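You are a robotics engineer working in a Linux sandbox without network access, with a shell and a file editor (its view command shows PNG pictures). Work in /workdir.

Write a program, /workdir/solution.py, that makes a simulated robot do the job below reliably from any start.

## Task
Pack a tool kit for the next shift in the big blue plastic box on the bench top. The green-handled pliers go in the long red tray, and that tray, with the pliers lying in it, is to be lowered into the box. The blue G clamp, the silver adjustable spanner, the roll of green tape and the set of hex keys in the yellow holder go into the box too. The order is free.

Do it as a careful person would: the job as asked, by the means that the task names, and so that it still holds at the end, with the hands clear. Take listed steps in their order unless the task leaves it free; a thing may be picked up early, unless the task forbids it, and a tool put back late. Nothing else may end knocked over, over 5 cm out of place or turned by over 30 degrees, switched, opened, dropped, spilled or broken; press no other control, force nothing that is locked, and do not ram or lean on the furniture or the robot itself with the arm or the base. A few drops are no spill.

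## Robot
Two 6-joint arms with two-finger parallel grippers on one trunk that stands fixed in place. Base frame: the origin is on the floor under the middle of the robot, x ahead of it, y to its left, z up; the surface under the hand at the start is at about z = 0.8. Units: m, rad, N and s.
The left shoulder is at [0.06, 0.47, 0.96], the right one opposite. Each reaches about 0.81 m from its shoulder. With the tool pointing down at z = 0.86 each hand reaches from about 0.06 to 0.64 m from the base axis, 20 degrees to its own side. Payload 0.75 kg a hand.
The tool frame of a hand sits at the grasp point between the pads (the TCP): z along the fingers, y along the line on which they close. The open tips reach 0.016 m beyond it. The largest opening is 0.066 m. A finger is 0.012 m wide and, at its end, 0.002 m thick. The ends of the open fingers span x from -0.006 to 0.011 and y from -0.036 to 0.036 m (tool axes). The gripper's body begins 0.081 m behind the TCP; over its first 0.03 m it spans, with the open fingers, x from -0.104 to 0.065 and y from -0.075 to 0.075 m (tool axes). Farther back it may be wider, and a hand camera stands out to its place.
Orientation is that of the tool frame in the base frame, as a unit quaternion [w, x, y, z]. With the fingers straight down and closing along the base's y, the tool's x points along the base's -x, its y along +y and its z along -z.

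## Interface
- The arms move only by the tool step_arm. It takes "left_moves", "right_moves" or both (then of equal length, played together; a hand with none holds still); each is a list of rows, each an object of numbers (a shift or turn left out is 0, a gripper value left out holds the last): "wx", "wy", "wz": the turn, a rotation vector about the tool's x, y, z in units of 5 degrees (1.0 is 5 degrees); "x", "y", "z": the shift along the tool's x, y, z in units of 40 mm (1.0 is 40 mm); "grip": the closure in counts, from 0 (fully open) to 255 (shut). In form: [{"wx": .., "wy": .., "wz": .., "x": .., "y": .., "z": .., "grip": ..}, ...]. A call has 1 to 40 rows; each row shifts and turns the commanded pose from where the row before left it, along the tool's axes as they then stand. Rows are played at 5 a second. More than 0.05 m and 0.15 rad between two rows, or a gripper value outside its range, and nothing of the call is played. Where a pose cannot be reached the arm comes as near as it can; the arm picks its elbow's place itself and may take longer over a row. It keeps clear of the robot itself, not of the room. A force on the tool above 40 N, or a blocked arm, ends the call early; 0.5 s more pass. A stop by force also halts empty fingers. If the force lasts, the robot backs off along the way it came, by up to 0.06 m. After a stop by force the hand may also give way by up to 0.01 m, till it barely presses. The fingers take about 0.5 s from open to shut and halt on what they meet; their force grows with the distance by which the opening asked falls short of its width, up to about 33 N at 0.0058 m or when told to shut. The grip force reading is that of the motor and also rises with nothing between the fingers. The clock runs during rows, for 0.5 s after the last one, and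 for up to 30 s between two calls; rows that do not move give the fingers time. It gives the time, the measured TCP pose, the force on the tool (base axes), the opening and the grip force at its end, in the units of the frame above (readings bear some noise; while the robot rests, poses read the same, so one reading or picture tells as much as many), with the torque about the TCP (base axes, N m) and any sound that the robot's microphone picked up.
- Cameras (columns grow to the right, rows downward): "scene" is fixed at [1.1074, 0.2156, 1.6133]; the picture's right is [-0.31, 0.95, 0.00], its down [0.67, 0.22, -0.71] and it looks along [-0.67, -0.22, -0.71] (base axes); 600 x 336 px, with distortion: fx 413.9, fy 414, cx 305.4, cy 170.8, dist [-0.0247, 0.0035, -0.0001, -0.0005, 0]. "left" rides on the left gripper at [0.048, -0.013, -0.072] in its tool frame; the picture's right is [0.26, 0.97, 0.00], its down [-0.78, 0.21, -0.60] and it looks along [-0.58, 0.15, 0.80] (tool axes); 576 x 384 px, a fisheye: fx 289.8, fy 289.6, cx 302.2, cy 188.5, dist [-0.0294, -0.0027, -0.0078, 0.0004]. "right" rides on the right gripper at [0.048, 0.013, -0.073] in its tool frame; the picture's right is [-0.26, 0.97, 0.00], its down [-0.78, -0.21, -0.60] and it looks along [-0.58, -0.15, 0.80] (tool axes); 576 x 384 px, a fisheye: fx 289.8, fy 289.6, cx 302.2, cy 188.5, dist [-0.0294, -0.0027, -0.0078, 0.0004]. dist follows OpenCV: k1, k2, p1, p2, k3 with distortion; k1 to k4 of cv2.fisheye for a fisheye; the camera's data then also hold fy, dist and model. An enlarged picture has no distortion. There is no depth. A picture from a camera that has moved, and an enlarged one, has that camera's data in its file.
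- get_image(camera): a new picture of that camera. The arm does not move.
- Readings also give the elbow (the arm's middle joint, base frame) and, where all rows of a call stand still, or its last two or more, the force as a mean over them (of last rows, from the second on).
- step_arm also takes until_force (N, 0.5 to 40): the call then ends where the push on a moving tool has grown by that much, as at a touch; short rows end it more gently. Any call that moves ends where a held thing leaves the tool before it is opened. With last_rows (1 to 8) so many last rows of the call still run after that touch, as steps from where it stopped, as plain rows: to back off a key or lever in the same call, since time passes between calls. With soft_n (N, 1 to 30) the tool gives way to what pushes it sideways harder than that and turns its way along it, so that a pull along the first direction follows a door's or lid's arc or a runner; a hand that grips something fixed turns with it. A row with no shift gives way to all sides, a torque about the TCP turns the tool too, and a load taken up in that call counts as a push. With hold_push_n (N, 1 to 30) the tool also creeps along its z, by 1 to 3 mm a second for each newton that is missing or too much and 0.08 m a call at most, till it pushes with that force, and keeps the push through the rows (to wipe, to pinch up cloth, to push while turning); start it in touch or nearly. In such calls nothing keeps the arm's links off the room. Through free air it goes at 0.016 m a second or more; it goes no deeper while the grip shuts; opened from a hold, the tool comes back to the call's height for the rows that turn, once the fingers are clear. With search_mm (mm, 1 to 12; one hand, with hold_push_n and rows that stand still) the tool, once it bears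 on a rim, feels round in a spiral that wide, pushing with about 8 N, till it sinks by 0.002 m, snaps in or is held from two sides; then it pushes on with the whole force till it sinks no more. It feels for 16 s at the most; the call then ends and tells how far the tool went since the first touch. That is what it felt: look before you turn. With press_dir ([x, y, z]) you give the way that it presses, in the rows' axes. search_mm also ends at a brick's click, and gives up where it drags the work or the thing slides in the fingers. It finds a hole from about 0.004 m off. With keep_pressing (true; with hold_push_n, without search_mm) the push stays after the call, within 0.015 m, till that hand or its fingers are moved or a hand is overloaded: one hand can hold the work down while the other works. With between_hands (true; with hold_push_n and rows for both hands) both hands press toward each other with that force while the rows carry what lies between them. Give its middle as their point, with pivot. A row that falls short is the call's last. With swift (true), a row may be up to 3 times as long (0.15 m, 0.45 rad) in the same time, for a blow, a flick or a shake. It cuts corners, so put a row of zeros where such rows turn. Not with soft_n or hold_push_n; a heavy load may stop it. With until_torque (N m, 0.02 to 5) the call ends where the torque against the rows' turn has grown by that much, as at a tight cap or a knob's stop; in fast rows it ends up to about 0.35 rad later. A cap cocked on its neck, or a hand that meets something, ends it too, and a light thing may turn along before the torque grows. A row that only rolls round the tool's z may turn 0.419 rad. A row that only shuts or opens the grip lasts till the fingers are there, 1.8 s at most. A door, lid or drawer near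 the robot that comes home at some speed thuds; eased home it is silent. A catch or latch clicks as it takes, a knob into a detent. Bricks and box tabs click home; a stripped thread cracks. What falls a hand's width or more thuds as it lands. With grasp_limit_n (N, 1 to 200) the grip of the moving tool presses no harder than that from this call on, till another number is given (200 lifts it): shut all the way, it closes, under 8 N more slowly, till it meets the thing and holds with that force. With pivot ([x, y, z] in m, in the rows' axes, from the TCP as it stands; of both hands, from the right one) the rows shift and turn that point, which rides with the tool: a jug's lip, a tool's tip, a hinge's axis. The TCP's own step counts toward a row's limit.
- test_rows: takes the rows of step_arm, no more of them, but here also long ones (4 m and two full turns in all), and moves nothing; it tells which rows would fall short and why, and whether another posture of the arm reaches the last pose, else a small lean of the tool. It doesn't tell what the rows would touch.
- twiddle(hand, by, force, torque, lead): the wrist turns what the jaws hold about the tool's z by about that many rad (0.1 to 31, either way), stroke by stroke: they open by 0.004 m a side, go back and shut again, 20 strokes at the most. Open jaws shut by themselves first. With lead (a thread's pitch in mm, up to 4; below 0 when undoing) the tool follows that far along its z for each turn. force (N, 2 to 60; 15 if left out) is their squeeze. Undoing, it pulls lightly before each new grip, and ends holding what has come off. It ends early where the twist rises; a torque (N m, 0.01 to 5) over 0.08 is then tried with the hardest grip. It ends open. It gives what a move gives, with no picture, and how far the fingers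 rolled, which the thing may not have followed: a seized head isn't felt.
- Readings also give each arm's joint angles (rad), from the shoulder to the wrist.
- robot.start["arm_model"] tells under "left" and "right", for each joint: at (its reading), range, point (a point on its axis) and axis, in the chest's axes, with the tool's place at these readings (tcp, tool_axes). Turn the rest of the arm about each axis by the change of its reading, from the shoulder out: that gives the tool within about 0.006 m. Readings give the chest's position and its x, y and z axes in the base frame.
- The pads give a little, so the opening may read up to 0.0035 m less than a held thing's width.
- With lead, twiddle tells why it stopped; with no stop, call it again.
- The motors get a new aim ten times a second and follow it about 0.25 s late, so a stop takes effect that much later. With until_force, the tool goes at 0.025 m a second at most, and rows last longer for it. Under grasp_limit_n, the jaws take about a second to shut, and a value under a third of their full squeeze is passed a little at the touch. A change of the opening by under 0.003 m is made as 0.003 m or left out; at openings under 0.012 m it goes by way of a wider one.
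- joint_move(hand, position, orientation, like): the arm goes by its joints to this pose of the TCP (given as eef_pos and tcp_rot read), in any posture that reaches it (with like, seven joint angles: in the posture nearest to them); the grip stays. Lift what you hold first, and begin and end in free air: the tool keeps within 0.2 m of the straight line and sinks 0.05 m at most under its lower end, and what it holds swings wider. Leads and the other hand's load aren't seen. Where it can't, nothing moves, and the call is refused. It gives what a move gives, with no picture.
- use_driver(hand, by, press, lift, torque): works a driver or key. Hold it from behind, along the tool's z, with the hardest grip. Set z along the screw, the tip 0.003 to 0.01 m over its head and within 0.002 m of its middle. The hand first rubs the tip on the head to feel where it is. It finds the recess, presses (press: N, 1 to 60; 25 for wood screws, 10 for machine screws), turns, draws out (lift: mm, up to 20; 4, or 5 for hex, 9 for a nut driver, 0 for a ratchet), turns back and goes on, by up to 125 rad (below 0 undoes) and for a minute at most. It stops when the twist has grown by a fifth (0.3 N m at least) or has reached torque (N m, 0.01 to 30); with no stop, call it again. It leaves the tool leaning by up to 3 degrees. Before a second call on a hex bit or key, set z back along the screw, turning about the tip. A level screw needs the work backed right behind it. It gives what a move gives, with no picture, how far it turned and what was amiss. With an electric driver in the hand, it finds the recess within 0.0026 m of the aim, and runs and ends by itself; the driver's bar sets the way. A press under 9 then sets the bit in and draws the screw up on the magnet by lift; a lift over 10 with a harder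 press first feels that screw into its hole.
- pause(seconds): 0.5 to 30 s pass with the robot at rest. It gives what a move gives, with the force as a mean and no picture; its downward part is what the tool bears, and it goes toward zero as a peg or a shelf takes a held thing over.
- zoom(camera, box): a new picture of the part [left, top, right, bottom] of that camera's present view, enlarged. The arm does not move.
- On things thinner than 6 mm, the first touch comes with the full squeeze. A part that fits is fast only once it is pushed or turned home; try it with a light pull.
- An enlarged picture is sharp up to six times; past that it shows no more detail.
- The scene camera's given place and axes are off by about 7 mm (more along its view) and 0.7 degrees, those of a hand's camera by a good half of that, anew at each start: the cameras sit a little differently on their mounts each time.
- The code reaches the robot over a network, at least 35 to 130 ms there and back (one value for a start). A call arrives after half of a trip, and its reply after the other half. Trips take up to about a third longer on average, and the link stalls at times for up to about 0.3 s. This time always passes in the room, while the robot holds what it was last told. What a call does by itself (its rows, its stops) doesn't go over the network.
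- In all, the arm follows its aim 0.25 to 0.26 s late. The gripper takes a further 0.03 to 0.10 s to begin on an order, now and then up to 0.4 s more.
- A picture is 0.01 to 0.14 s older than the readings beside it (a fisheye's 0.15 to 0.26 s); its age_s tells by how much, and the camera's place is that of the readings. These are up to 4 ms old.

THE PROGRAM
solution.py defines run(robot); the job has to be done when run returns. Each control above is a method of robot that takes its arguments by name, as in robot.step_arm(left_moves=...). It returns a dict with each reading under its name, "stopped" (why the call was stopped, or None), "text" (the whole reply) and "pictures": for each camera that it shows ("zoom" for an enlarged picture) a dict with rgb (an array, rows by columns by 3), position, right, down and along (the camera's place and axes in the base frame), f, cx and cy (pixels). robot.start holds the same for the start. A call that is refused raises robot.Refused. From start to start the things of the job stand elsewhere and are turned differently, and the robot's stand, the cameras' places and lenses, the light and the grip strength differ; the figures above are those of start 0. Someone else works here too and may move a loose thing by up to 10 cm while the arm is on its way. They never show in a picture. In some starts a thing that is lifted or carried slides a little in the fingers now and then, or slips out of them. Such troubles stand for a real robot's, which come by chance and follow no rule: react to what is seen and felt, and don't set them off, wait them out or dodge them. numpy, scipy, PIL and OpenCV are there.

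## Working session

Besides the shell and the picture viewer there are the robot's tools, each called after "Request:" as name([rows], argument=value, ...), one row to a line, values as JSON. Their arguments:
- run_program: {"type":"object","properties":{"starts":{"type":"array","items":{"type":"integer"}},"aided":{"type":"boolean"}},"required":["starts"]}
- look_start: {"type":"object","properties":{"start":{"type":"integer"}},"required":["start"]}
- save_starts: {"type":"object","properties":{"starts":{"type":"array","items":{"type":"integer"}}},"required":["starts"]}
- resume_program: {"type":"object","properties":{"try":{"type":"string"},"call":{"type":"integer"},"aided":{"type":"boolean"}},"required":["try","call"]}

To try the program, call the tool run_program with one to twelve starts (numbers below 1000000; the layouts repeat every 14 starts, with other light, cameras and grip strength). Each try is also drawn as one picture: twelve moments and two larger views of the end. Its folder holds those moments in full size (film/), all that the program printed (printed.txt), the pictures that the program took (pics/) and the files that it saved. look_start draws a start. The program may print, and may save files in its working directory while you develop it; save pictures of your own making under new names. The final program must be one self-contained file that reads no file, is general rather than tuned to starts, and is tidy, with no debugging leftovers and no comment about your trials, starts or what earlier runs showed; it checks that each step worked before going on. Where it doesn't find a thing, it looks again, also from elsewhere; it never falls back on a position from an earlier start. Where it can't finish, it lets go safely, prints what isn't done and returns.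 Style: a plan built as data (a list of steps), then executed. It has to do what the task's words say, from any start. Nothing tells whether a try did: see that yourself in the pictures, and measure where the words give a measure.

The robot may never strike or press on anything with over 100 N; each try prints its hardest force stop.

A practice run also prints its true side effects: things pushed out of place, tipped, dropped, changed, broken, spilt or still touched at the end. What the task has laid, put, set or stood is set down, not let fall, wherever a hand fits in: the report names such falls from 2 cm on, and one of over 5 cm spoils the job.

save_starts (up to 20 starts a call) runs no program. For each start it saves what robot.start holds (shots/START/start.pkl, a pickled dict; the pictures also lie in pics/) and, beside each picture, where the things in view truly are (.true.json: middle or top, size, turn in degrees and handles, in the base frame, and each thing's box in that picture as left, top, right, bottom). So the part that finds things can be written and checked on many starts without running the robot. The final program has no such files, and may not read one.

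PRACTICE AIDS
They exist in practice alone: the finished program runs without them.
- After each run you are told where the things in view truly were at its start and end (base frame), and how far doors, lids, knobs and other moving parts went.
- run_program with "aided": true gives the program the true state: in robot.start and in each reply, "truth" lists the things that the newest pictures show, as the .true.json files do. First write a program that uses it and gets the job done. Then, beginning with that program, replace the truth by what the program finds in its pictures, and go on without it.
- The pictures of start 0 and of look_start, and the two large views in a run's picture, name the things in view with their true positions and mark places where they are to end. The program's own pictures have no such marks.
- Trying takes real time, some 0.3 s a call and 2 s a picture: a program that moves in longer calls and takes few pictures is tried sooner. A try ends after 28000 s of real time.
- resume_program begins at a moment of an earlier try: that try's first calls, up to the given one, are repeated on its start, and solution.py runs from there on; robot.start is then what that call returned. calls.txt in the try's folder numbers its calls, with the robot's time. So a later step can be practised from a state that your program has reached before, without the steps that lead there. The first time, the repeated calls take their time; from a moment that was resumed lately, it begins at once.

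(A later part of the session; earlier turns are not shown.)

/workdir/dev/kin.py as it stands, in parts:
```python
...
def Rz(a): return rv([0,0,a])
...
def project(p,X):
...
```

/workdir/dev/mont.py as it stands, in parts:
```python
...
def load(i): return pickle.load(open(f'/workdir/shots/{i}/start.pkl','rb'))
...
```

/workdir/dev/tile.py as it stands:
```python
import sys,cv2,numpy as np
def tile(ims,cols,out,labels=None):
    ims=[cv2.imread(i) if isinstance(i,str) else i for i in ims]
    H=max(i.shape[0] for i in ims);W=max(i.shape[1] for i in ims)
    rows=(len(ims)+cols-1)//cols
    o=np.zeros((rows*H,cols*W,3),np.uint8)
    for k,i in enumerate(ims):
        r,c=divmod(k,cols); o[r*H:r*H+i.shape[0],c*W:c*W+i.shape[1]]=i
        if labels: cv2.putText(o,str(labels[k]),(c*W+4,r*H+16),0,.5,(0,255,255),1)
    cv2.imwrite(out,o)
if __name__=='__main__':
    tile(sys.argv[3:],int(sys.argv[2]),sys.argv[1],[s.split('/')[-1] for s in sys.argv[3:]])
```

Request:
run_program(starts=[4,0,13,6], aided=true)

```text
start 4: the program ran to its end; ended at 65 s after 62 calls; force stops 0; side effects: none; picture: runs/003_start4/film.png
truly, at the start (base frame, m): pliers middle [0.422, 0.413, 0.808], turned 179.0 degrees; pin tray middle [0.458, 0.309, 0.812], turned 4.0 degrees; parts tote middle [0.505, 0.05, 0.86], turned -90.0 degrees; g clamp middle [0.349, -0.182, 0.813], turned -7.0 degrees; adjustable spanner middle [0.39, -0.395, 0.808], turned 16.0 degrees; insulating tape middle [0.74, -0.279, 0.809], turned -41.0 degrees; hex key set middle [0.684, 0.315, 0.814], turned 28.0 degrees
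truly, at the end (base frame, m): pliers middle [0.422, 0.413, 0.808], turned 179.0 degrees; pin tray middle [0.458, 0.309, 0.812], turned 4.0 degrees; parts tote middle [0.505, 0.05, 0.86], turned -90.0 degrees; g clamp middle [0.349, -0.182, 0.813], turned -7.0 degrees; adjustable spanner middle [0.39, -0.395, 0.808], turned 16.0 degrees; insulating tape middle [0.74, -0.279, 0.809], turned -41.0 degrees; hex key set middle [0.684, 0.315, 0.814], turned 28.0 degrees
 [0.1 0.6 0.2] [0.45, 0.272, 0.0, 1.41, 0.003, 1.47, -0.77]
left [0.45 0.3  1.  ] err [  2.2  -1.8 -10.9] [0.7 1.4 0. ] [0.414, 0.267, 0.0, 1.454, -0.002, 1.447, -1.504]
left [0.35 0.12 1.  ] err [-2.5  3.4  9.3] [-0.3 -1.5 -0.3] [0.885, 0.304, 0.0, 1.332, -0.016, 1.484, 0.88]
left [0.35 0.   1.  ] err [ 2.1 -0.4 -0.4] [0.5 0.  0. ] [1.018, 0.895, 0.0, 0.34, -0.003, 1.911, 1.014]
left [0.45 0.05 1.  ] err [-63.4 -31.1   0.2] [-0.3 -0.2 37.2] [0.944, 0.942, 0.0, 0.248, -0.003, 1.95, 0.545]
left [0.45 0.05 1.  ] err [-52.7 -24.7  -8.5] [  0.2   0.4 -93.9] [0.922, 0.932, 0.0, 0.298, -0.002, 1.916, 0.853]
left [0.35 0.3  1.  ] err [-3.7 -1.  -1.3] [-0.4  0.4  0.7] [0.583, -0.267, 0.0, 2.101, -0.089, 0.974, 0.283]
left [0.35 0.3  1.  ] err [-1.4  2.4  5.1] [-0.2 -0.8 -0.1] [0.497, 0.15, 0.0, 1.602, 0.047, 1.723, 0.145]
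left [0.28 0.3  1.  ] err [ 4.6 -1.3 -1.8] [0.  0.8 0. ] [0.646, -0.22, 0.0, 2.019, 0.009, 1.354, 0.642]
left [0.28 0.42 1.08] err [-2.  -0.3 -4.2] [-0.2  0.5  0.1] [0.222, -0.442, 0.0, 1.95, 0.005, 1.641, 0.223]
right [ 0.28 -0.3   1.08] err [-3.2 -1.6  2.3] [-0.2 -0.6 -0.5] [0.667, -0.281, 0.0, 1.794, -0.009, 1.623, 0.672]
right [ 0.28 -0.3   1.  ] err [3.3 2.6 4.6] [ 0.1 -0.9  0.1] [0.665, -0.243, 0.0, 2.019, -0.009, 1.353, 0.663]
right [ 0.36 -0.25  1.  ] err [-3.3 -1.4 -5.4] [-0.2  0.7 -0.2] [0.632, 0.059, 0.0, 1.717, 0.005, 1.377, 0.11]
right [ 0.45 -0.28  1.  ] err [ 0.6  1.4 -1.8] [ 0.2 -0.   0. ] [0.454, 0.269, 0.0, 1.421, 0.002, 1.452, -0.77]
right [ 0.45 -0.3   1.  ] err [ 3.6  2.4 -8.1] [-0.5  1.2  0.1] [0.414, 0.269, 0.0, 1.44, -0.002, 1.454, -1.51]
right [ 0.35 -0.12  1.  ] err [-2.7 -4.1  8.1] [ 0.1 -0.9  0.1] [0.881, 0.309, 0.0, 1.328, -0.01, 1.492, 0.88]
right [ 0.35 -0.    1.  ] err [ 1.6  1.1 -0.5] [-0.1 -0.6 -0.2] [1.019, 0.866, 0.0, 0.398, -0.01, 1.873, 1.019]
right [ 0.45 -0.05  1.  ] err [-67.5  34.7  -3.9] [  0.   -0.3 -40.1] [0.955, 0.929, 0.0, 0.288, -0.003, 1.925, 0.606]
right [ 0.45 -0.05  1.  ] err [-58.   27.4  -1.9] [-0.3 -0.1 93.2] [0.934, 0.946, 0.0, 0.246, -0.003, 1.948, 0.876]
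right [ 0.35 -0.3   1.  ] err [-1.8  2.1 -6.6] [-0.2  0.9 -0.6] [0.585, -0.248, 0.0, 2.1, -0.093, 0.97, 0.286]
right [ 0.35 -0.3   1.  ] err [-1.9 -2.9  6.2] [ 0.7 -0.8  0.5] [0.496, 0.143, 0.0, 1.606, 0.052, 1.719, 0.134]
right [ 0.28 -0.3   1.  ] err [ 2.1  1.2 -4.6] [-0.8  0.9 -0.2] [0.656, -0.218, 0.0, 2.026, 0.0, 1.354, 0.66]
right [ 0.28 -0.42  1.08] err [-2.7 -2.8 -3.2] [0.5 0.7 0. ] [0.204, -0.443, 0.0, 1.948, 0.012, 1.648, 0.204]

start 0: the program ran to its end; ended at 68 s after 62 calls; force stops 0; side effects: none; picture: runs/003_start0/film.png
truly, at the start (base frame, m): pliers middle [0.38, 0.388, 0.808], turned 123.0 degrees; pin tray middle [0.538, 0.212, 0.812], turned -174.0 degrees; parts tote middle [0.44, -0.05, 0.86], turned -90.0 degrees; g clamp middle [0.415, -0.331, 0.813], turned 5.0 degrees; adjustable spanner middle [0.464, -0.45, 0.808], turned -170.0 degrees; insulating tape middle [0.66, -0.322, 0.809], turned 139.0 degrees; hex key set middle [0.601, 0.332, 0.814], turned -39.0 degrees
truly, at the end (base frame, m): pliers middle [0.38, 0.388, 0.808], turned 123.0 degrees; pin tray middle [0.538, 0.212, 0.812], turned -174.0 degrees; parts tote middle [0.44, -0.05, 0.86], turned -90.0 degrees; g clamp middle [0.415, -0.331, 0.813], turned 5.0 degrees; adjustable spanner middle [0.464, -0.45, 0.808], turned -170.0 degrees; insulating tape middle [0.66, -0.322, 0.809], turned 139.0 degrees; hex key set middle [0.601, 0.332, 0.814], turned -39.0 degrees
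2  0.4 -0.2] [0.457, 0.272, 0.0, 1.403, -0.002, 1.473, -0.768]
left [0.45 0.3  1.  ] err [  4.1  -2.4 -12. ] [0.8 1.1 0.2] [0.414, 0.272, 0.0, 1.45, -0.003, 1.443, -1.503]
left [0.35 0.12 1.  ] err [-3.6  4.4  9.6] [-0.5 -1.6 -0.1] [0.887, 0.297, 0.0, 1.342, -0.016, 1.478, 0.885]
left [0.35 0.   1.  ] err [ 3.9 -0.3  1.6] [ 0.   0.  -0.2] [1.012, 0.906, 0.0, 0.314, 0.0, 1.922, 1.007]
left [0.45 0.05 1.  ] err [-79.9 -41.3   0. ] [-0.1  0.1 46.7] [0.979, 0.927, 0.0, 0.278, 0.003, 1.936, 0.747]
left [0.45 0.05 1.  ] err [-54.2 -25.1  -0.5] [ -0.3  -0.3 -71.5] [0.923, 0.96, 0.0, 0.215, 0.003, 1.963, 1.248]
left [0.35 0.3  1.  ] err [-0.8 -3.5 -5.6] [0.6 0.9 0.2] [0.59, -0.244, 0.0, 2.093, -0.099, 0.974, 0.286]
left [0.35 0.3  1.  ] err [-2.8  4.7  4.9] [-1.  -0.9  0.2] [0.489, 0.136, 0.0, 1.618, 0.056, 1.712, 0.14]
left [0.28 0.3  1.  ] err [ 2.3 -1.4 -3.2] [0.8 0.9 0. ] [0.658, -0.218, 0.0, 2.023, -0.002, 1.358, 0.656]
left [0.28 0.42 1.08] err [-2.9 -0.1 -2.6] [-0.2  0.5  0. ] [0.222, -0.445, 0.0, 1.946, 0.005, 1.648, 0.22]
right [ 0.28 -0.3   1.08] err [-5.1 -3.2 -1.9] [-0.5 -0.6  0. ] [0.668, -0.288, 0.0, 1.815, -0.012, 1.613, 0.668]
right [ 0.28 -0.3   1.  ] err [3.  5.  4.9] [ 0.3 -0.8  0. ] [0.667, -0.239, 0.0, 2.014, -0.003, 1.353, 0.668]
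right [ 0.36 -0.25  1.  ] err [-0.1 -0.1 -3.8] [-0.2  0.8 -0.1] [0.63, 0.07, 0.0, 1.7, 0.005, 1.384, 0.106]
right [ 0.45 -0.28  1.  ] err [ 0.4  0.2 -1.5] [-0.2  0.   0. ] [0.454, 0.267, 0.0, 1.422, -0.002, 1.456, -0.771]
right [ 0.45 -0.3   1.  ] err [ 3.3  0.1 -9.3] [-0.3  1.4  0.2] [0.405, 0.267, 0.0, 1.449, 0.005, 1.45, -1.518]
right [ 0.35 -0.12  1.  ] err [-0.5 -2.7  7.7] [ 0.3 -1.5  0.1] [0.883, 0.312, 0.0, 1.325, -0.017, 1.484, 0.883]
right [ 0.35 -0.    1.  ] err [ 0.1 -0.6  0.3] [-0.3 -0.3 -0.3] [1.019, 0.857, 0.0, 0.414, -0.007, 1.874, 1.023]
right [ 0.45 -0.05  1.  ] err [-75.7  39.4   2.2] [  0.3  -0.3 -43.7] [0.972, 0.953, 0.0, 0.22, -0.003, 1.963, 0.686]
right [ 0.45 -0.05  1.  ] err [-51.9  23.4  -2.7] [ 0.   0.  73.8] [0.92, 0.965, 0.0, 0.211, 0.0, 1.965, 1.203]
right [ 0.35 -0.3   1.  ] err [-2.5 -1.3 -6.6] [-0.5  1.1 -0.5] [0.578, -0.255, 0.0, 2.105, -0.094, 0.974, 0.276]
right [ 0.35 -0.3   1.  ] err [-1.6 -0.3  6.5] [ 0.7 -1.   0.2] [0.501, 0.147, 0.0, 1.6, 0.054, 1.719, 0.145]
right [ 0.28 -0.3   1.  ] err [ 2.6  1.1 -3. ] [-0.3  1.  -0.2] [0.653, -0.222, 0.0, 2.025, 0.005, 1.358, 0.654]
right [ 0.28 -0.42  1.08] err [-0.9 -1.3 -4. ] [0.3 0.3 0.2] [0.213, -0.44, 0.0, 1.948, 0.007, 1.639, 0.209]

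start 13: the program ran to its end; ended at 67 s after 62 calls; force stops 0; side effects: none; picture: runs/003_start13/film.png
truly, at the start (base frame, m): pliers middle [0.521, 0.412, 0.808], turned 128.0 degrees; pin tray middle [0.519, 0.273, 0.812], turned 1.0 degrees; parts tote middle [0.473, 0.001, 0.86], turned 4.0 degrees; g clamp middle [0.481, -0.287, 0.813], turned -173.0 degrees; adjustable spanner middle [0.398, -0.418, 0.808], turned -164.0 degrees; insulating tape middle [0.704, -0.208, 0.809], turned 44.0 degrees; hex key set middle [0.722, 0.328, 0.814], turned -6.0 degrees
truly, at the end (base frame, m): pliers middle [0.521, 0.412, 0.808], turned 128.0 degrees; pin tray middle [0.519, 0.273, 0.812], turned 1.0 degrees; parts tote middle [0.473, 0.001, 0.86], turned 4.0 degrees; g clamp middle [0.481, -0.287, 0.813], turned -173.0 degrees; adjustable spanner middle [0.398, -0.418, 0.808], turned -164.0 degrees; insulating tape middle [0.704, -0.208, 0.809], turned 44.0 degrees; hex key set middle [0.722, 0.328, 0.814], turned -6.0 degrees
 [-0.   0.2  0.2] [0.456, 0.265, 0.0, 1.419, 0.002, 1.457, -0.764]
left [0.45 0.3  1.  ] err [ 3.2 -0.7 -9.9] [ 0.5  1.2 -0. ] [0.41, 0.265, 0.0, 1.454, -0.002, 1.445, -1.51]
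left [0.35 0.12 1.  ] err [-1.5  2.9  8.1] [-0.3 -1.6 -0.3] [0.885, 0.309, 0.0, 1.33, -0.017, 1.484, 0.88]
left [0.35 0.   1.  ] err [ 2.2 -1.6  3.9] [-0.3 -0.2  0.5] [1.016, 0.904, 0.0, 0.311, 0.0, 1.922, 1.023]
left [0.45 0.05 1.  ] err [-62.5 -30.3 -14.9] [ 1.4  0.4 36.9] [0.942, 0.949, 0.0, 0.286, 0.0, 1.932, 0.538]
left [0.45 0.05 1.  ] err [-58.6 -26.6  -3.7] [   0.     0.6 -103.6] [0.932, 0.96, 0.0, 0.227, 0.002, 1.965, 0.695]
left [0.35 0.3  1.  ] err [ 1.3 -0.7 -4.4] [-0.2  0.8  0.5] [0.571, -0.25, 0.0, 2.094, -0.084, 0.97, 0.267]
left [0.35 0.3  1.  ] err [-4.2  1.4  4.7] [-0.7 -1.  -0.2] [0.501, 0.14, 0.0, 1.616, 0.052, 1.71, 0.148]
left [0.28 0.3  1.  ] err [ 2.6  0.2 -3.6] [0.6 1.  0. ] [0.649, -0.22, 0.0, 2.025, 0.003, 1.36, 0.648]
left [0.28 0.42 1.08] err [-1.7  0.7 -2.9] [-0.1  0.5 -0.1] [0.22, -0.44, 0.0, 1.944, 0.003, 1.646, 0.218]
right [ 0.28 -0.3   1.08] err [-1.2 -4.8  3. ] [-0.2 -0.2 -0.3] [0.651, -0.279, 0.0, 1.791, -0.005, 1.63, 0.656]
right [ 0.28 -0.3   1.  ] err [0.9 4.5 5.9] [ 0.1 -0.6  0.1] [0.672, -0.243, 0.0, 2.014, -0.005, 1.361, 0.67]
right [ 0.36 -0.25  1.  ] err [-1.5 -0.9 -6.1] [-0.2 -0.1 -0.2] [0.635, 0.059, 0.0, 1.719, -0.003, 1.365, 0.113]
right [ 0.45 -0.28  1.  ] err [-0.9  0.2 -1.2] [0.2 0.5 0.4] [0.452, 0.267, 0.0, 1.422, 0.005, 1.459, -0.778]
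right [ 0.45 -0.3   1.  ] err [ 3.3  3.1 -7.4] [-0.4  1.1 -0.3] [0.414, 0.267, 0.0, 1.442, 0.0, 1.454, -1.501]
right [ 0.35 -0.12  1.  ] err [-1.4 -2.3  5.8] [ 0.  -1.3  0.2] [0.885, 0.316, 0.0, 1.325, -0.017, 1.487, 0.881]
right [ 0.35 -0.    1.  ] err [ 2.3  1.  -2.2] [-0.3 -0.2 -0.3] [1.018, 0.881, 0.0, 0.374, -0.005, 1.888, 1.021]
right [ 0.45 -0.05  1.  ] err [-61.7  30.4  -4.9] [ -0.3   0.2 -36.7] [0.939, 0.946, 0.0, 0.26, 0.003, 1.943, 0.534]
right [ 0.45 -0.05  1.  ] err [-45.6  17.9  -2.1] [ 0.3  0.1 80.1] [0.902, 0.946, 0.0, 0.248, 0.005, 1.95, 1.073]
right [ 0.35 -0.3   1.  ] err [ 0.8  2.7 -5. ] [-0.3  0.9 -0.1] [0.581, -0.243, 0.0, 2.089, -0.091, 0.972, 0.274]
right [ 0.35 -0.3   1.  ] err [-3.1 -3.1  5.2] [ 0.6 -1.2  0.2] [0.497, 0.138, 0.0, 1.616, 0.049, 1.71, 0.143]
right [ 0.28 -0.3   1.  ] err [ 4.1  2.7 -3.4] [-0.5  0.8 -0.2] [0.654, -0.215, 0.0, 2.019, 0.003, 1.353, 0.654]
right [ 0.28 -0.42  1.08] err [-2.2 -0.9 -3.4] [0.5 0.3 0. ] [0.215, -0.445, 0.0, 1.948, 0.009, 1.642, 0.215]

start 6: the program ran to its end; ended at 66 s after 62 calls; force stops 0; side effects: none; picture: runs/003_start6/film.png
truly, at the start (base frame, m): pliers middle [0.458, 0.446, 0.808], turned -95.0 degrees; pin tray middle [0.43, 0.231, 0.812], turned -8.0 degrees; parts tote middle [0.497, 0.0, 0.86], turned -90.0 degrees; g clamp middle [0.4, -0.261, 0.813], turned 27.0 degrees; adjustable spanner middle [0.455, -0.399, 0.808], turned -179.0 degrees; insulating tape middle [0.66, -0.356, 0.809], turned -31.0 degrees; hex key set middle [0.68, 0.307, 0.814], turned -63.0 degrees
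truly, at the end (base frame, m): pliers middle [0.458, 0.446, 0.808], turned -95.0 degrees; pin tray middle [0.43, 0.231, 0.812], turned -8.0 degrees; parts tote middle [0.497, 0.0, 0.86], turned -90.0 degrees; g clamp middle [0.4, -0.261, 0.813], turned 27.0 degrees; adjustable spanner middle [0.455, -0.399, 0.808], turned -179.0 degrees; insulating tape middle [0.66, -0.356, 0.809], turned -31.0 degrees; hex key set middle [0.68, 0.307, 0.814], turned -63.0 degrees
3 -0.2] [0.452, 0.269, 0.0, 1.412, 0.005, 1.466, -0.773]
left [0.45 0.3  1.  ] err [ 4.  -2.1 -9.2] [0.5 1.2 0. ] [0.412, 0.269, 0.0, 1.445, 0.0, 1.449, -1.508]
left [0.35 0.12 1.  ] err [-2.5  3.6  7.7] [-0.2 -1.3 -0.2] [0.885, 0.307, 0.0, 1.332, -0.016, 1.485, 0.881]
left [0.35 0.   1.  ] err [ 2.1 -2.6 -6.7] [0.8 0.  0. ] [1.019, 0.918, 0.0, 0.319, -0.007, 1.916, 1.018]
left [0.45 0.05 1.  ] err [-63.5 -29.9  -1.7] [ 0.3 -0.2 37. ] [0.944, 0.946, 0.0, 0.248, -0.003, 1.955, 0.541]
left [0.45 0.05 1.  ] err [-51.3 -23.8 -21. ] [  0.2   1.8 -90.5] [0.92, 0.955, 0.0, 0.298, 0.0, 1.918, 0.909]
left [0.35 0.3  1.  ] err [-0.7  0.6  7.8] [-1.4 -0.1  0.5] [0.564, -0.281, 0.0, 2.087, -0.068, 0.981, 0.255]
left [0.35 0.3  1.  ] err [-3.2  1.9  4.9] [-0.5 -1.4 -0.1] [0.503, 0.136, 0.0, 1.618, 0.047, 1.707, 0.15]
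left [0.28 0.3  1.  ] err [ 3.6 -0.9 -4. ] [0.6 1.1 0. ] [0.649, -0.215, 0.0, 2.021, 0.003, 1.356, 0.648]
left [0.28 0.42 1.08] err [-3.1  1.1 -4.6] [-0.7  0.2  0.1] [0.209, -0.45, 0.0, 1.957, 0.014, 1.635, 0.211]
right [ 0.28 -0.3   1.08] err [-2.8 -1.3  2.6] [ 0.  -0.5 -0.1] [0.665, -0.281, 0.0, 1.791, -0.005, 1.625, 0.665]
right [ 0.28 -0.3   1.  ] err [1.  2.2 5.4] [ 0.2 -0.9  0.1] [0.667, -0.25, 0.0, 2.023, -0.005, 1.354, 0.665]
right [ 0.36 -0.25  1.  ] err [-0.4 -1.  -5.9] [ 0.   0.8 -0.3] [0.628, 0.068, 0.0, 1.709, 0.007, 1.377, 0.106]
right [ 0.45 -0.28  1.  ] err [ 0.   1.3 -0.4] [-0.1  0.2  0. ] [0.457, 0.269, 0.0, 1.414, -0.002, 1.463, -0.766]
right [ 0.45 -0.3   1.  ] err [  3.4   1.5 -10. ] [-0.5  1.2 -0. ] [0.412, 0.269, 0.0, 1.447, -0.002, 1.449, -1.508]
right [ 0.35 -0.12  1.  ] err [-2.1 -4.2  9.7] [ 0.1 -1.3  0.3] [0.881, 0.307, 0.0, 1.325, -0.014, 1.494, 0.878]
right [ 0.35 -0.    1.  ] err [ 2.   1.3 -2. ] [-0.2  0.  -0.2] [1.018, 0.89, 0.0, 0.358, -0.002, 1.897, 1.018]
right [ 0.45 -0.05  1.  ] err [-63.3  31.9  -1.3] [  0.2  -0.3 -36.9] [0.946, 0.967, 0.0, 0.201, -0.002, 1.969, 0.541]
right [ 0.45 -0.05  1.  ] err [-55.6  25.6  -2.9] [-0.2  0.2 97.2] [0.929, 0.967, 0.0, 0.208, -0.003, 1.97, 0.801]
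right [ 0.35 -0.3   1.  ] err [-0.5  0.1 -5.9] [-0.2  0.9 -0.6] [0.576, -0.25, 0.0, 2.1, -0.089, 0.97, 0.274]
right [ 0.35 -0.3   1.  ] err [-3.  -1.1  6.3] [ 0.7 -1.3  0.1] [0.501, 0.138, 0.0, 1.611, 0.052, 1.71, 0.147]
right [ 0.28 -0.3   1.  ] err [ 3.6  0.6 -4.9] [-0.3  1.3  0. ] [0.646, -0.215, 0.0, 2.025, 0.009, 1.354, 0.644]
right [ 0.28 -0.42  1.08] err [-2.1 -0.2 -3.3] [0.1 0.3 0. ] [0.222, -0.443, 0.0, 1.948, 0.002, 1.642, 0.222]
```

```bash
cd /workdir; ls runs; cat runs/003*/printed.txt | head -40
```

```text
002_start4
003_start0
003_start13
003_start4
003_start6
left [0.28 0.42 1.08] err [0.3 1.3 0.2] [-0.2  0.   0. ] [0.211, -0.44, 0.0, 1.934, 0.005, 1.648, 0.211]
right [ 0.28 -0.42  1.08] err [ 1.3 -0.7 -0.2] [0.5 0.2 0. ] [0.213, -0.435, 0.0, 1.93, 0.007, 1.648, 0.213]
left [0.28 0.3  1.08] err [-5.4  2.   1.2] [ 0.1 -0.6  0.1] [0.668, -0.288, 0.0, 1.805, -0.007, 1.62, 0.67]
left [0.28 0.3  1.  ] err [ 1.7 -3.9  6.2] [-0.5 -0.8  0.1] [0.667, -0.246, 0.0, 2.018, -0.002, 1.354, 0.668]
left [0.36 0.25 1.  ] err [-0.7  3.4 -7.2] [0.2 0.4 0.1] [0.627, 0.063, 0.0, 1.721, 0.0, 1.368, 0.103]
left [0.45 0.28 1.  ] err [ 0.4 -1.9  1.8] [ 0.2  0.4 -0.2] [0.457, 0.272, 0.0, 1.403, -0.002, 1.473, -0.768]
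left [0.45 0.3  1.  ] err [  4.1  -2.4 -12. ] [0.8 1.1 0.2] [0.414, 0.272, 0.0, 1.45, -0.003, 1.443, -1.503]
left [0.35 0.12 1.  ] err [-3.6  4.4  9.6] [-0.5 -1.6 -0.1] [0.887, 0.297, 0.0, 1.342, -0.016, 1.478, 0.885]
left [0.35 0.   1.  ] err [ 3.9 -0.3  1.6] [ 0.   0.  -0.2] [1.012, 0.906, 0.0, 0.314, 0.0, 1.922, 1.007]
left [0.45 0.05 1.  ] err [-79.9 -41.3   0. ] [-0.1  0.1 46.7] [0.979, 0.927, 0.0, 0.278, 0.003, 1.936, 0.747]
left [0.45 0.05 1.  ] err [-54.2 -25.1  -0.5] [ -0.3  -0.3 -71.5] [0.923, 0.96, 0.0, 0.215, 0.003, 1.963, 1.248]
left [0.35 0.3  1.  ] err [-0.8 -3.5 -5.6] [0.6 0.9 0.2] [0.59, -0.244, 0.0, 2.093, -0.099, 0.974, 0.286]
left [0.35 0.3  1.  ] err [-2.8  4.7  4.9] [-1.  -0.9  0.2] [0.489, 0.136, 0.0, 1.618, 0.056, 1.712, 0.14]
left [0.28 0.3  1.  ] err [ 2.3 -1.4 -3.2] [0.8 0.9 0. ] [0.658, -0.218, 0.0, 2.023, -0.002, 1.358, 0.656]
left [0.28 0.42 1.08] err [-2.9 -0.1 -2.6] [-0.2  0.5  0. ] [0.222, -0.445, 0.0, 1.946, 0.005, 1.648, 0.22]
right [ 0.28 -0.3   1.08] err [-5.1 -3.2 -1.9] [-0.5 -0.6  0. ] [0.668, -0.288, 0.0, 1.815, -0.012, 1.613, 0.668]
right [ 0.28 -0.3   1.  ] err [3.  5.  4.9] [ 0.3 -0.8  0. ] [0.667, -0.239, 0.0, 2.014, -0.003, 1.353, 0.668]
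right [ 0.36 -0.25  1.  ] err [-0.1 -0.1 -3.8] [-0.2  0.8 -0.1] [0.63, 0.07, 0.0, 1.7, 0.005, 1.384, 0.106]
right [ 0.45 -0.28  1.  ] err [ 0.4  0.2 -1.5] [-0.2  0.   0. ] [0.454, 0.267, 0.0, 1.422, -0.002, 1.456, -0.771]
right [ 0.45 -0.3   1.  ] err [ 3.3  0.1 -9.3] [-0.3  1.4  0.2] [0.405, 0.267, 0.0, 1.449, 0.005, 1.45, -1.518]
right [ 0.35 -0.12  1.  ] err [-0.5 -2.7  7.7] [ 0.3 -1.5  0.1] [0.883, 0.312, 0.0, 1.325, -0.017, 1.484, 0.883]
right [ 0.35 -0.    1.  ] err [ 0.1 -0.6  0.3] [-0.3 -0.3 -0.3] [1.019, 0.857, 0.0, 0.414, -0.007, 1.874, 1.023]
right [ 0.45 -0.05  1.  ] err [-75.7  39.4   2.2] [  0.3  -0.3 -43.7] [0.972, 0.953, 0.0, 0.22, -0.003, 1.963, 0.686]
right [ 0.45 -0.05  1.  ] err [-51.9  23.4  -2.7] [ 0.   0.  73.8] [0.92, 0.965, 0.0, 0.211, 0.0, 1.965, 1.203]
right [ 0.35 -0.3   1.  ] err [-2.5 -1.3 -6.6] [-0.5  1.1 -0.5] [0.578, -0.255, 0.0, 2.105, -0.094, 0.974, 0.276]
right [ 0.35 -0.3   1.  ] err [-1.6 -0.3  6.5] [ 0.7 -1.   0.2] [0.501, 0.147, 0.0, 1.6, 0.054, 1.719, 0.145]
right [ 0.28 -0.3   1.  ] err [ 2.6  1.1 -3. ] [-0.3  1.  -0.2] [0.653, -0.222, 0.0, 2.025, 0.005, 1.358, 0.654]
right [ 0.28 -0.42  1.08] err [-0.9 -1.3 -4. ] [0.3 0.3 0.2] [0.213, -0.44, 0.0, 1.948, 0.007, 1.639, 0.209]
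left [0.28 0.42 1.08] err [-1.3  0.4 -2.9] [-0.3  0.5  0.1] [0.216, -0.438, 0.0, 1.944, 0.007, 1.646, 0.218]
right [ 0.28 -0.42  1.08] err [-0.6 -0.1 -0.3] [ 0.5 -0.2  0. ] [0.218, -0.443, 0.0, 1.937, 0.007, 1.644, 0.218]
left [0.28 0.3  1.08] err [-1.8  6.3  5.3] [ 0.2 -0.7 -0.3] [0.651, -0.288, 0.0, 1.789, -0.01, 1.632, 0.644]
left [0.28 0.3  1.  ] err [ 3.2 -3.5  5.6] [-0.2 -0.9  0.1] [0.665, -0.241, 0.0, 2.014, -0.007, 1.356, 0.668]
left [0.36 0.25 1.  ] err [-1.5 -1.1 -5.9] [ 0.1  0.6 -0.1] [0.635, 0.068, 0.0, 1.709, 0.003, 1.375, 0.108]
left [0.45 0.28 1.  ] err [-0.5 -1.2  0. ] [-0.   0.2  0.2] [0.456, 0.265, 0.0, 1.419, 0.002, 1.457, -0.764]
left [0.45 0.3  1.  ] err [ 3.2 -0.7 -9.9] [ 0.5  1.2 -0. ] [0.41, 0.265, 0.0, 1.454, -0.002, 1.445, -1.51]
left [0.35 0.12 1.  ] err [-1.5  2.9  8.1] [-0.3 -1.6 -0.3] [0.885, 0.309, 0.0, 1.33, -0.017, 1.484, 0.88]
left [0.35 0.   1.  ] err [ 2.2 -1.6  3.9] [-0.3 -0.2  0.5] [1.016, 0.904, 0.0, 0.311, 0.0, 1.922, 1.023]
left [0.45 0.05 1.  ] err [-62.5 -30.3 -14.9] [ 1.4  0.4 36.9] [0.942, 0.949, 0.0, 0.286, 0.0, 1.932, 0.538]
left [0.45 0.05 1.  ] err [-58.6 -26.6  -3.7] [   0.     0.6 -103.6] [0.932, 0.96, 0.0, 0.227, 0.002, 1.965, 0.695]
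left [0.35 0.3  1.  ] err [ 1.3 -0.7 -4.4] [-0.2  0.8  0.5] [0.571, -0.25, 0.0, 2.094, -0.084, 0.97, 0.267]
```

```bash
cd /workdir; cat > dev/rect.py <<'E'
import sys; sys.path.insert(0,'/workdir/dev')
from kin import *
from tile import tile
import pickle,cv2
def rect(pic,t,z,half,res=0.0003,shift=(0,0)):
    xs=np.arange(-half[0],half[0],res); ys=np.arange(half[1],-half[1],-res)
    X,Y=np.meshgrid(xs,ys)
    P=np.stack([X+shift[0],Y+shift[1],0*X],-1)@Rz(np.radians(t['yaw'])).T+[t['centre'][0],t['centre'][1],z]
    uv=project(pic,P).astype(np.float32)
    im=cv2.remap(pic['rgb'][:,:,::-1].copy(),uv[...,0],uv[...,1],cv2.INTER_CUBIC)
    ov=im.copy()
    for x in np.arange(-0.2,0.2,0.01):
        u=int(round((x+half[0])/res)); v=int(round((half[1]-x)/res))
        c=(0,0,255) if abs(x)<1e-6 else (0,255,255)
        cv2.line(ov,(u,0),(u,9999),c,1); cv2.line(ov,(0,v),(9999,v),c,1)
    return cv2.addWeighted(im,.8,ov,.2,0)
if __name__=='__main__':
    name=sys.argv[1]; z=float(sys.argv[2]); half=(float(sys.argv[3]),float(sys.argv[4]))
    ims=[];lab=[]
    for st in (4,0,13,6):
        L=pickle.load(open(f'/workdir/runs/003_start{st}/log.pkl','rb'))
        T={t['name']:t for t in L['start']['truth']}
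        for e in L['log']:
            if e['tag']==name:
                ims.append(rect(e['pic'],T[name],z,half)); 
                d=Rz(np.radians(T[name]['yaw'])).T@(e['pic']['position']-T[name]['centre']); lab.append(f"{st} {np.round(d/d[2],2)}")
    tile(ims,2,'/workdir/dev/t.png',lab)
E
python3 dev/rect.py pliers 0.808 0.125 0.055; cp dev/t.png dev/t1.png;  python3 dev/rect.py "g clamp" 0.812 0.13 0.075; cp dev/t.png dev/t2.png
```

```text
(no output)
```

View /workdir/dev/t1.png

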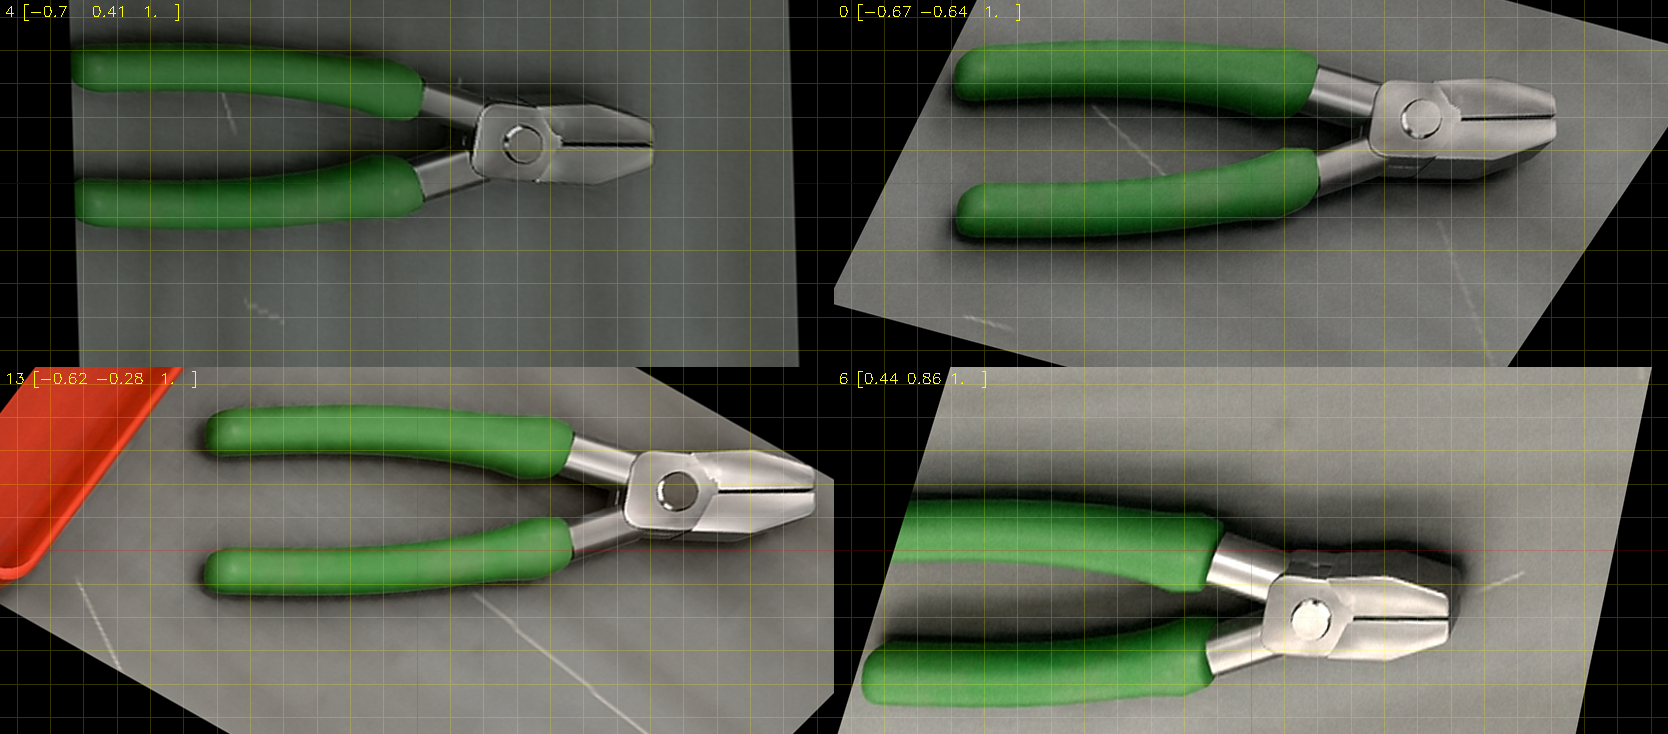

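View /workdir/dev/t2.png

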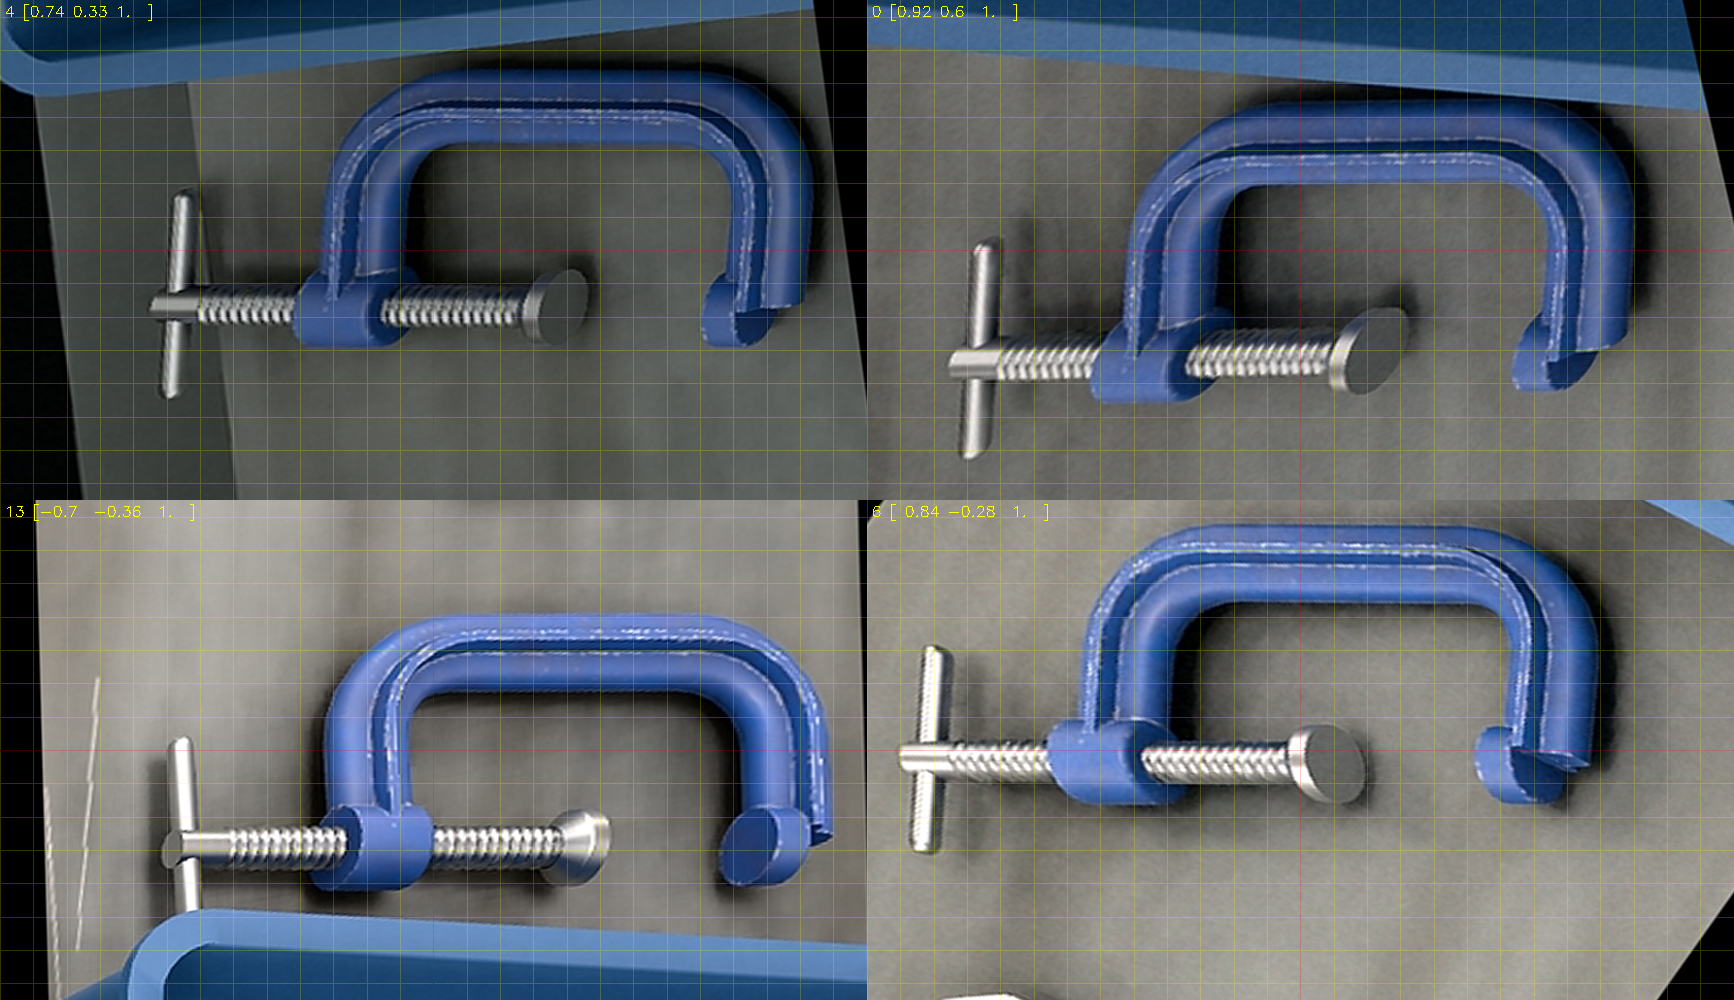

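```bash
cd /workdir; python3 dev/rect.py "adjustable spanner" 0.808 0.13 0.055; cp dev/t.png dev/t1.png;  python3 dev/rect.py "pin tray" 0.825 0.14 0.06; cp dev/t.png dev/t2.png; python3 dev/rect.py "hex key set" 0.828 0.075 0.05; cp dev/t.png dev/t3.png;  python3 dev/rect.py "insulating tape" 0.819 0.05 0.05; cp dev/t.png dev/t4.png; python3 -c "
import cv2,numpy as np
a=cv2.imread('dev/t3.png');b=cv2.imread('dev/t4.png');cv2.imwrite('dev/t3.png',np.hstack([a,b]))"
```

```text
(no output)
```

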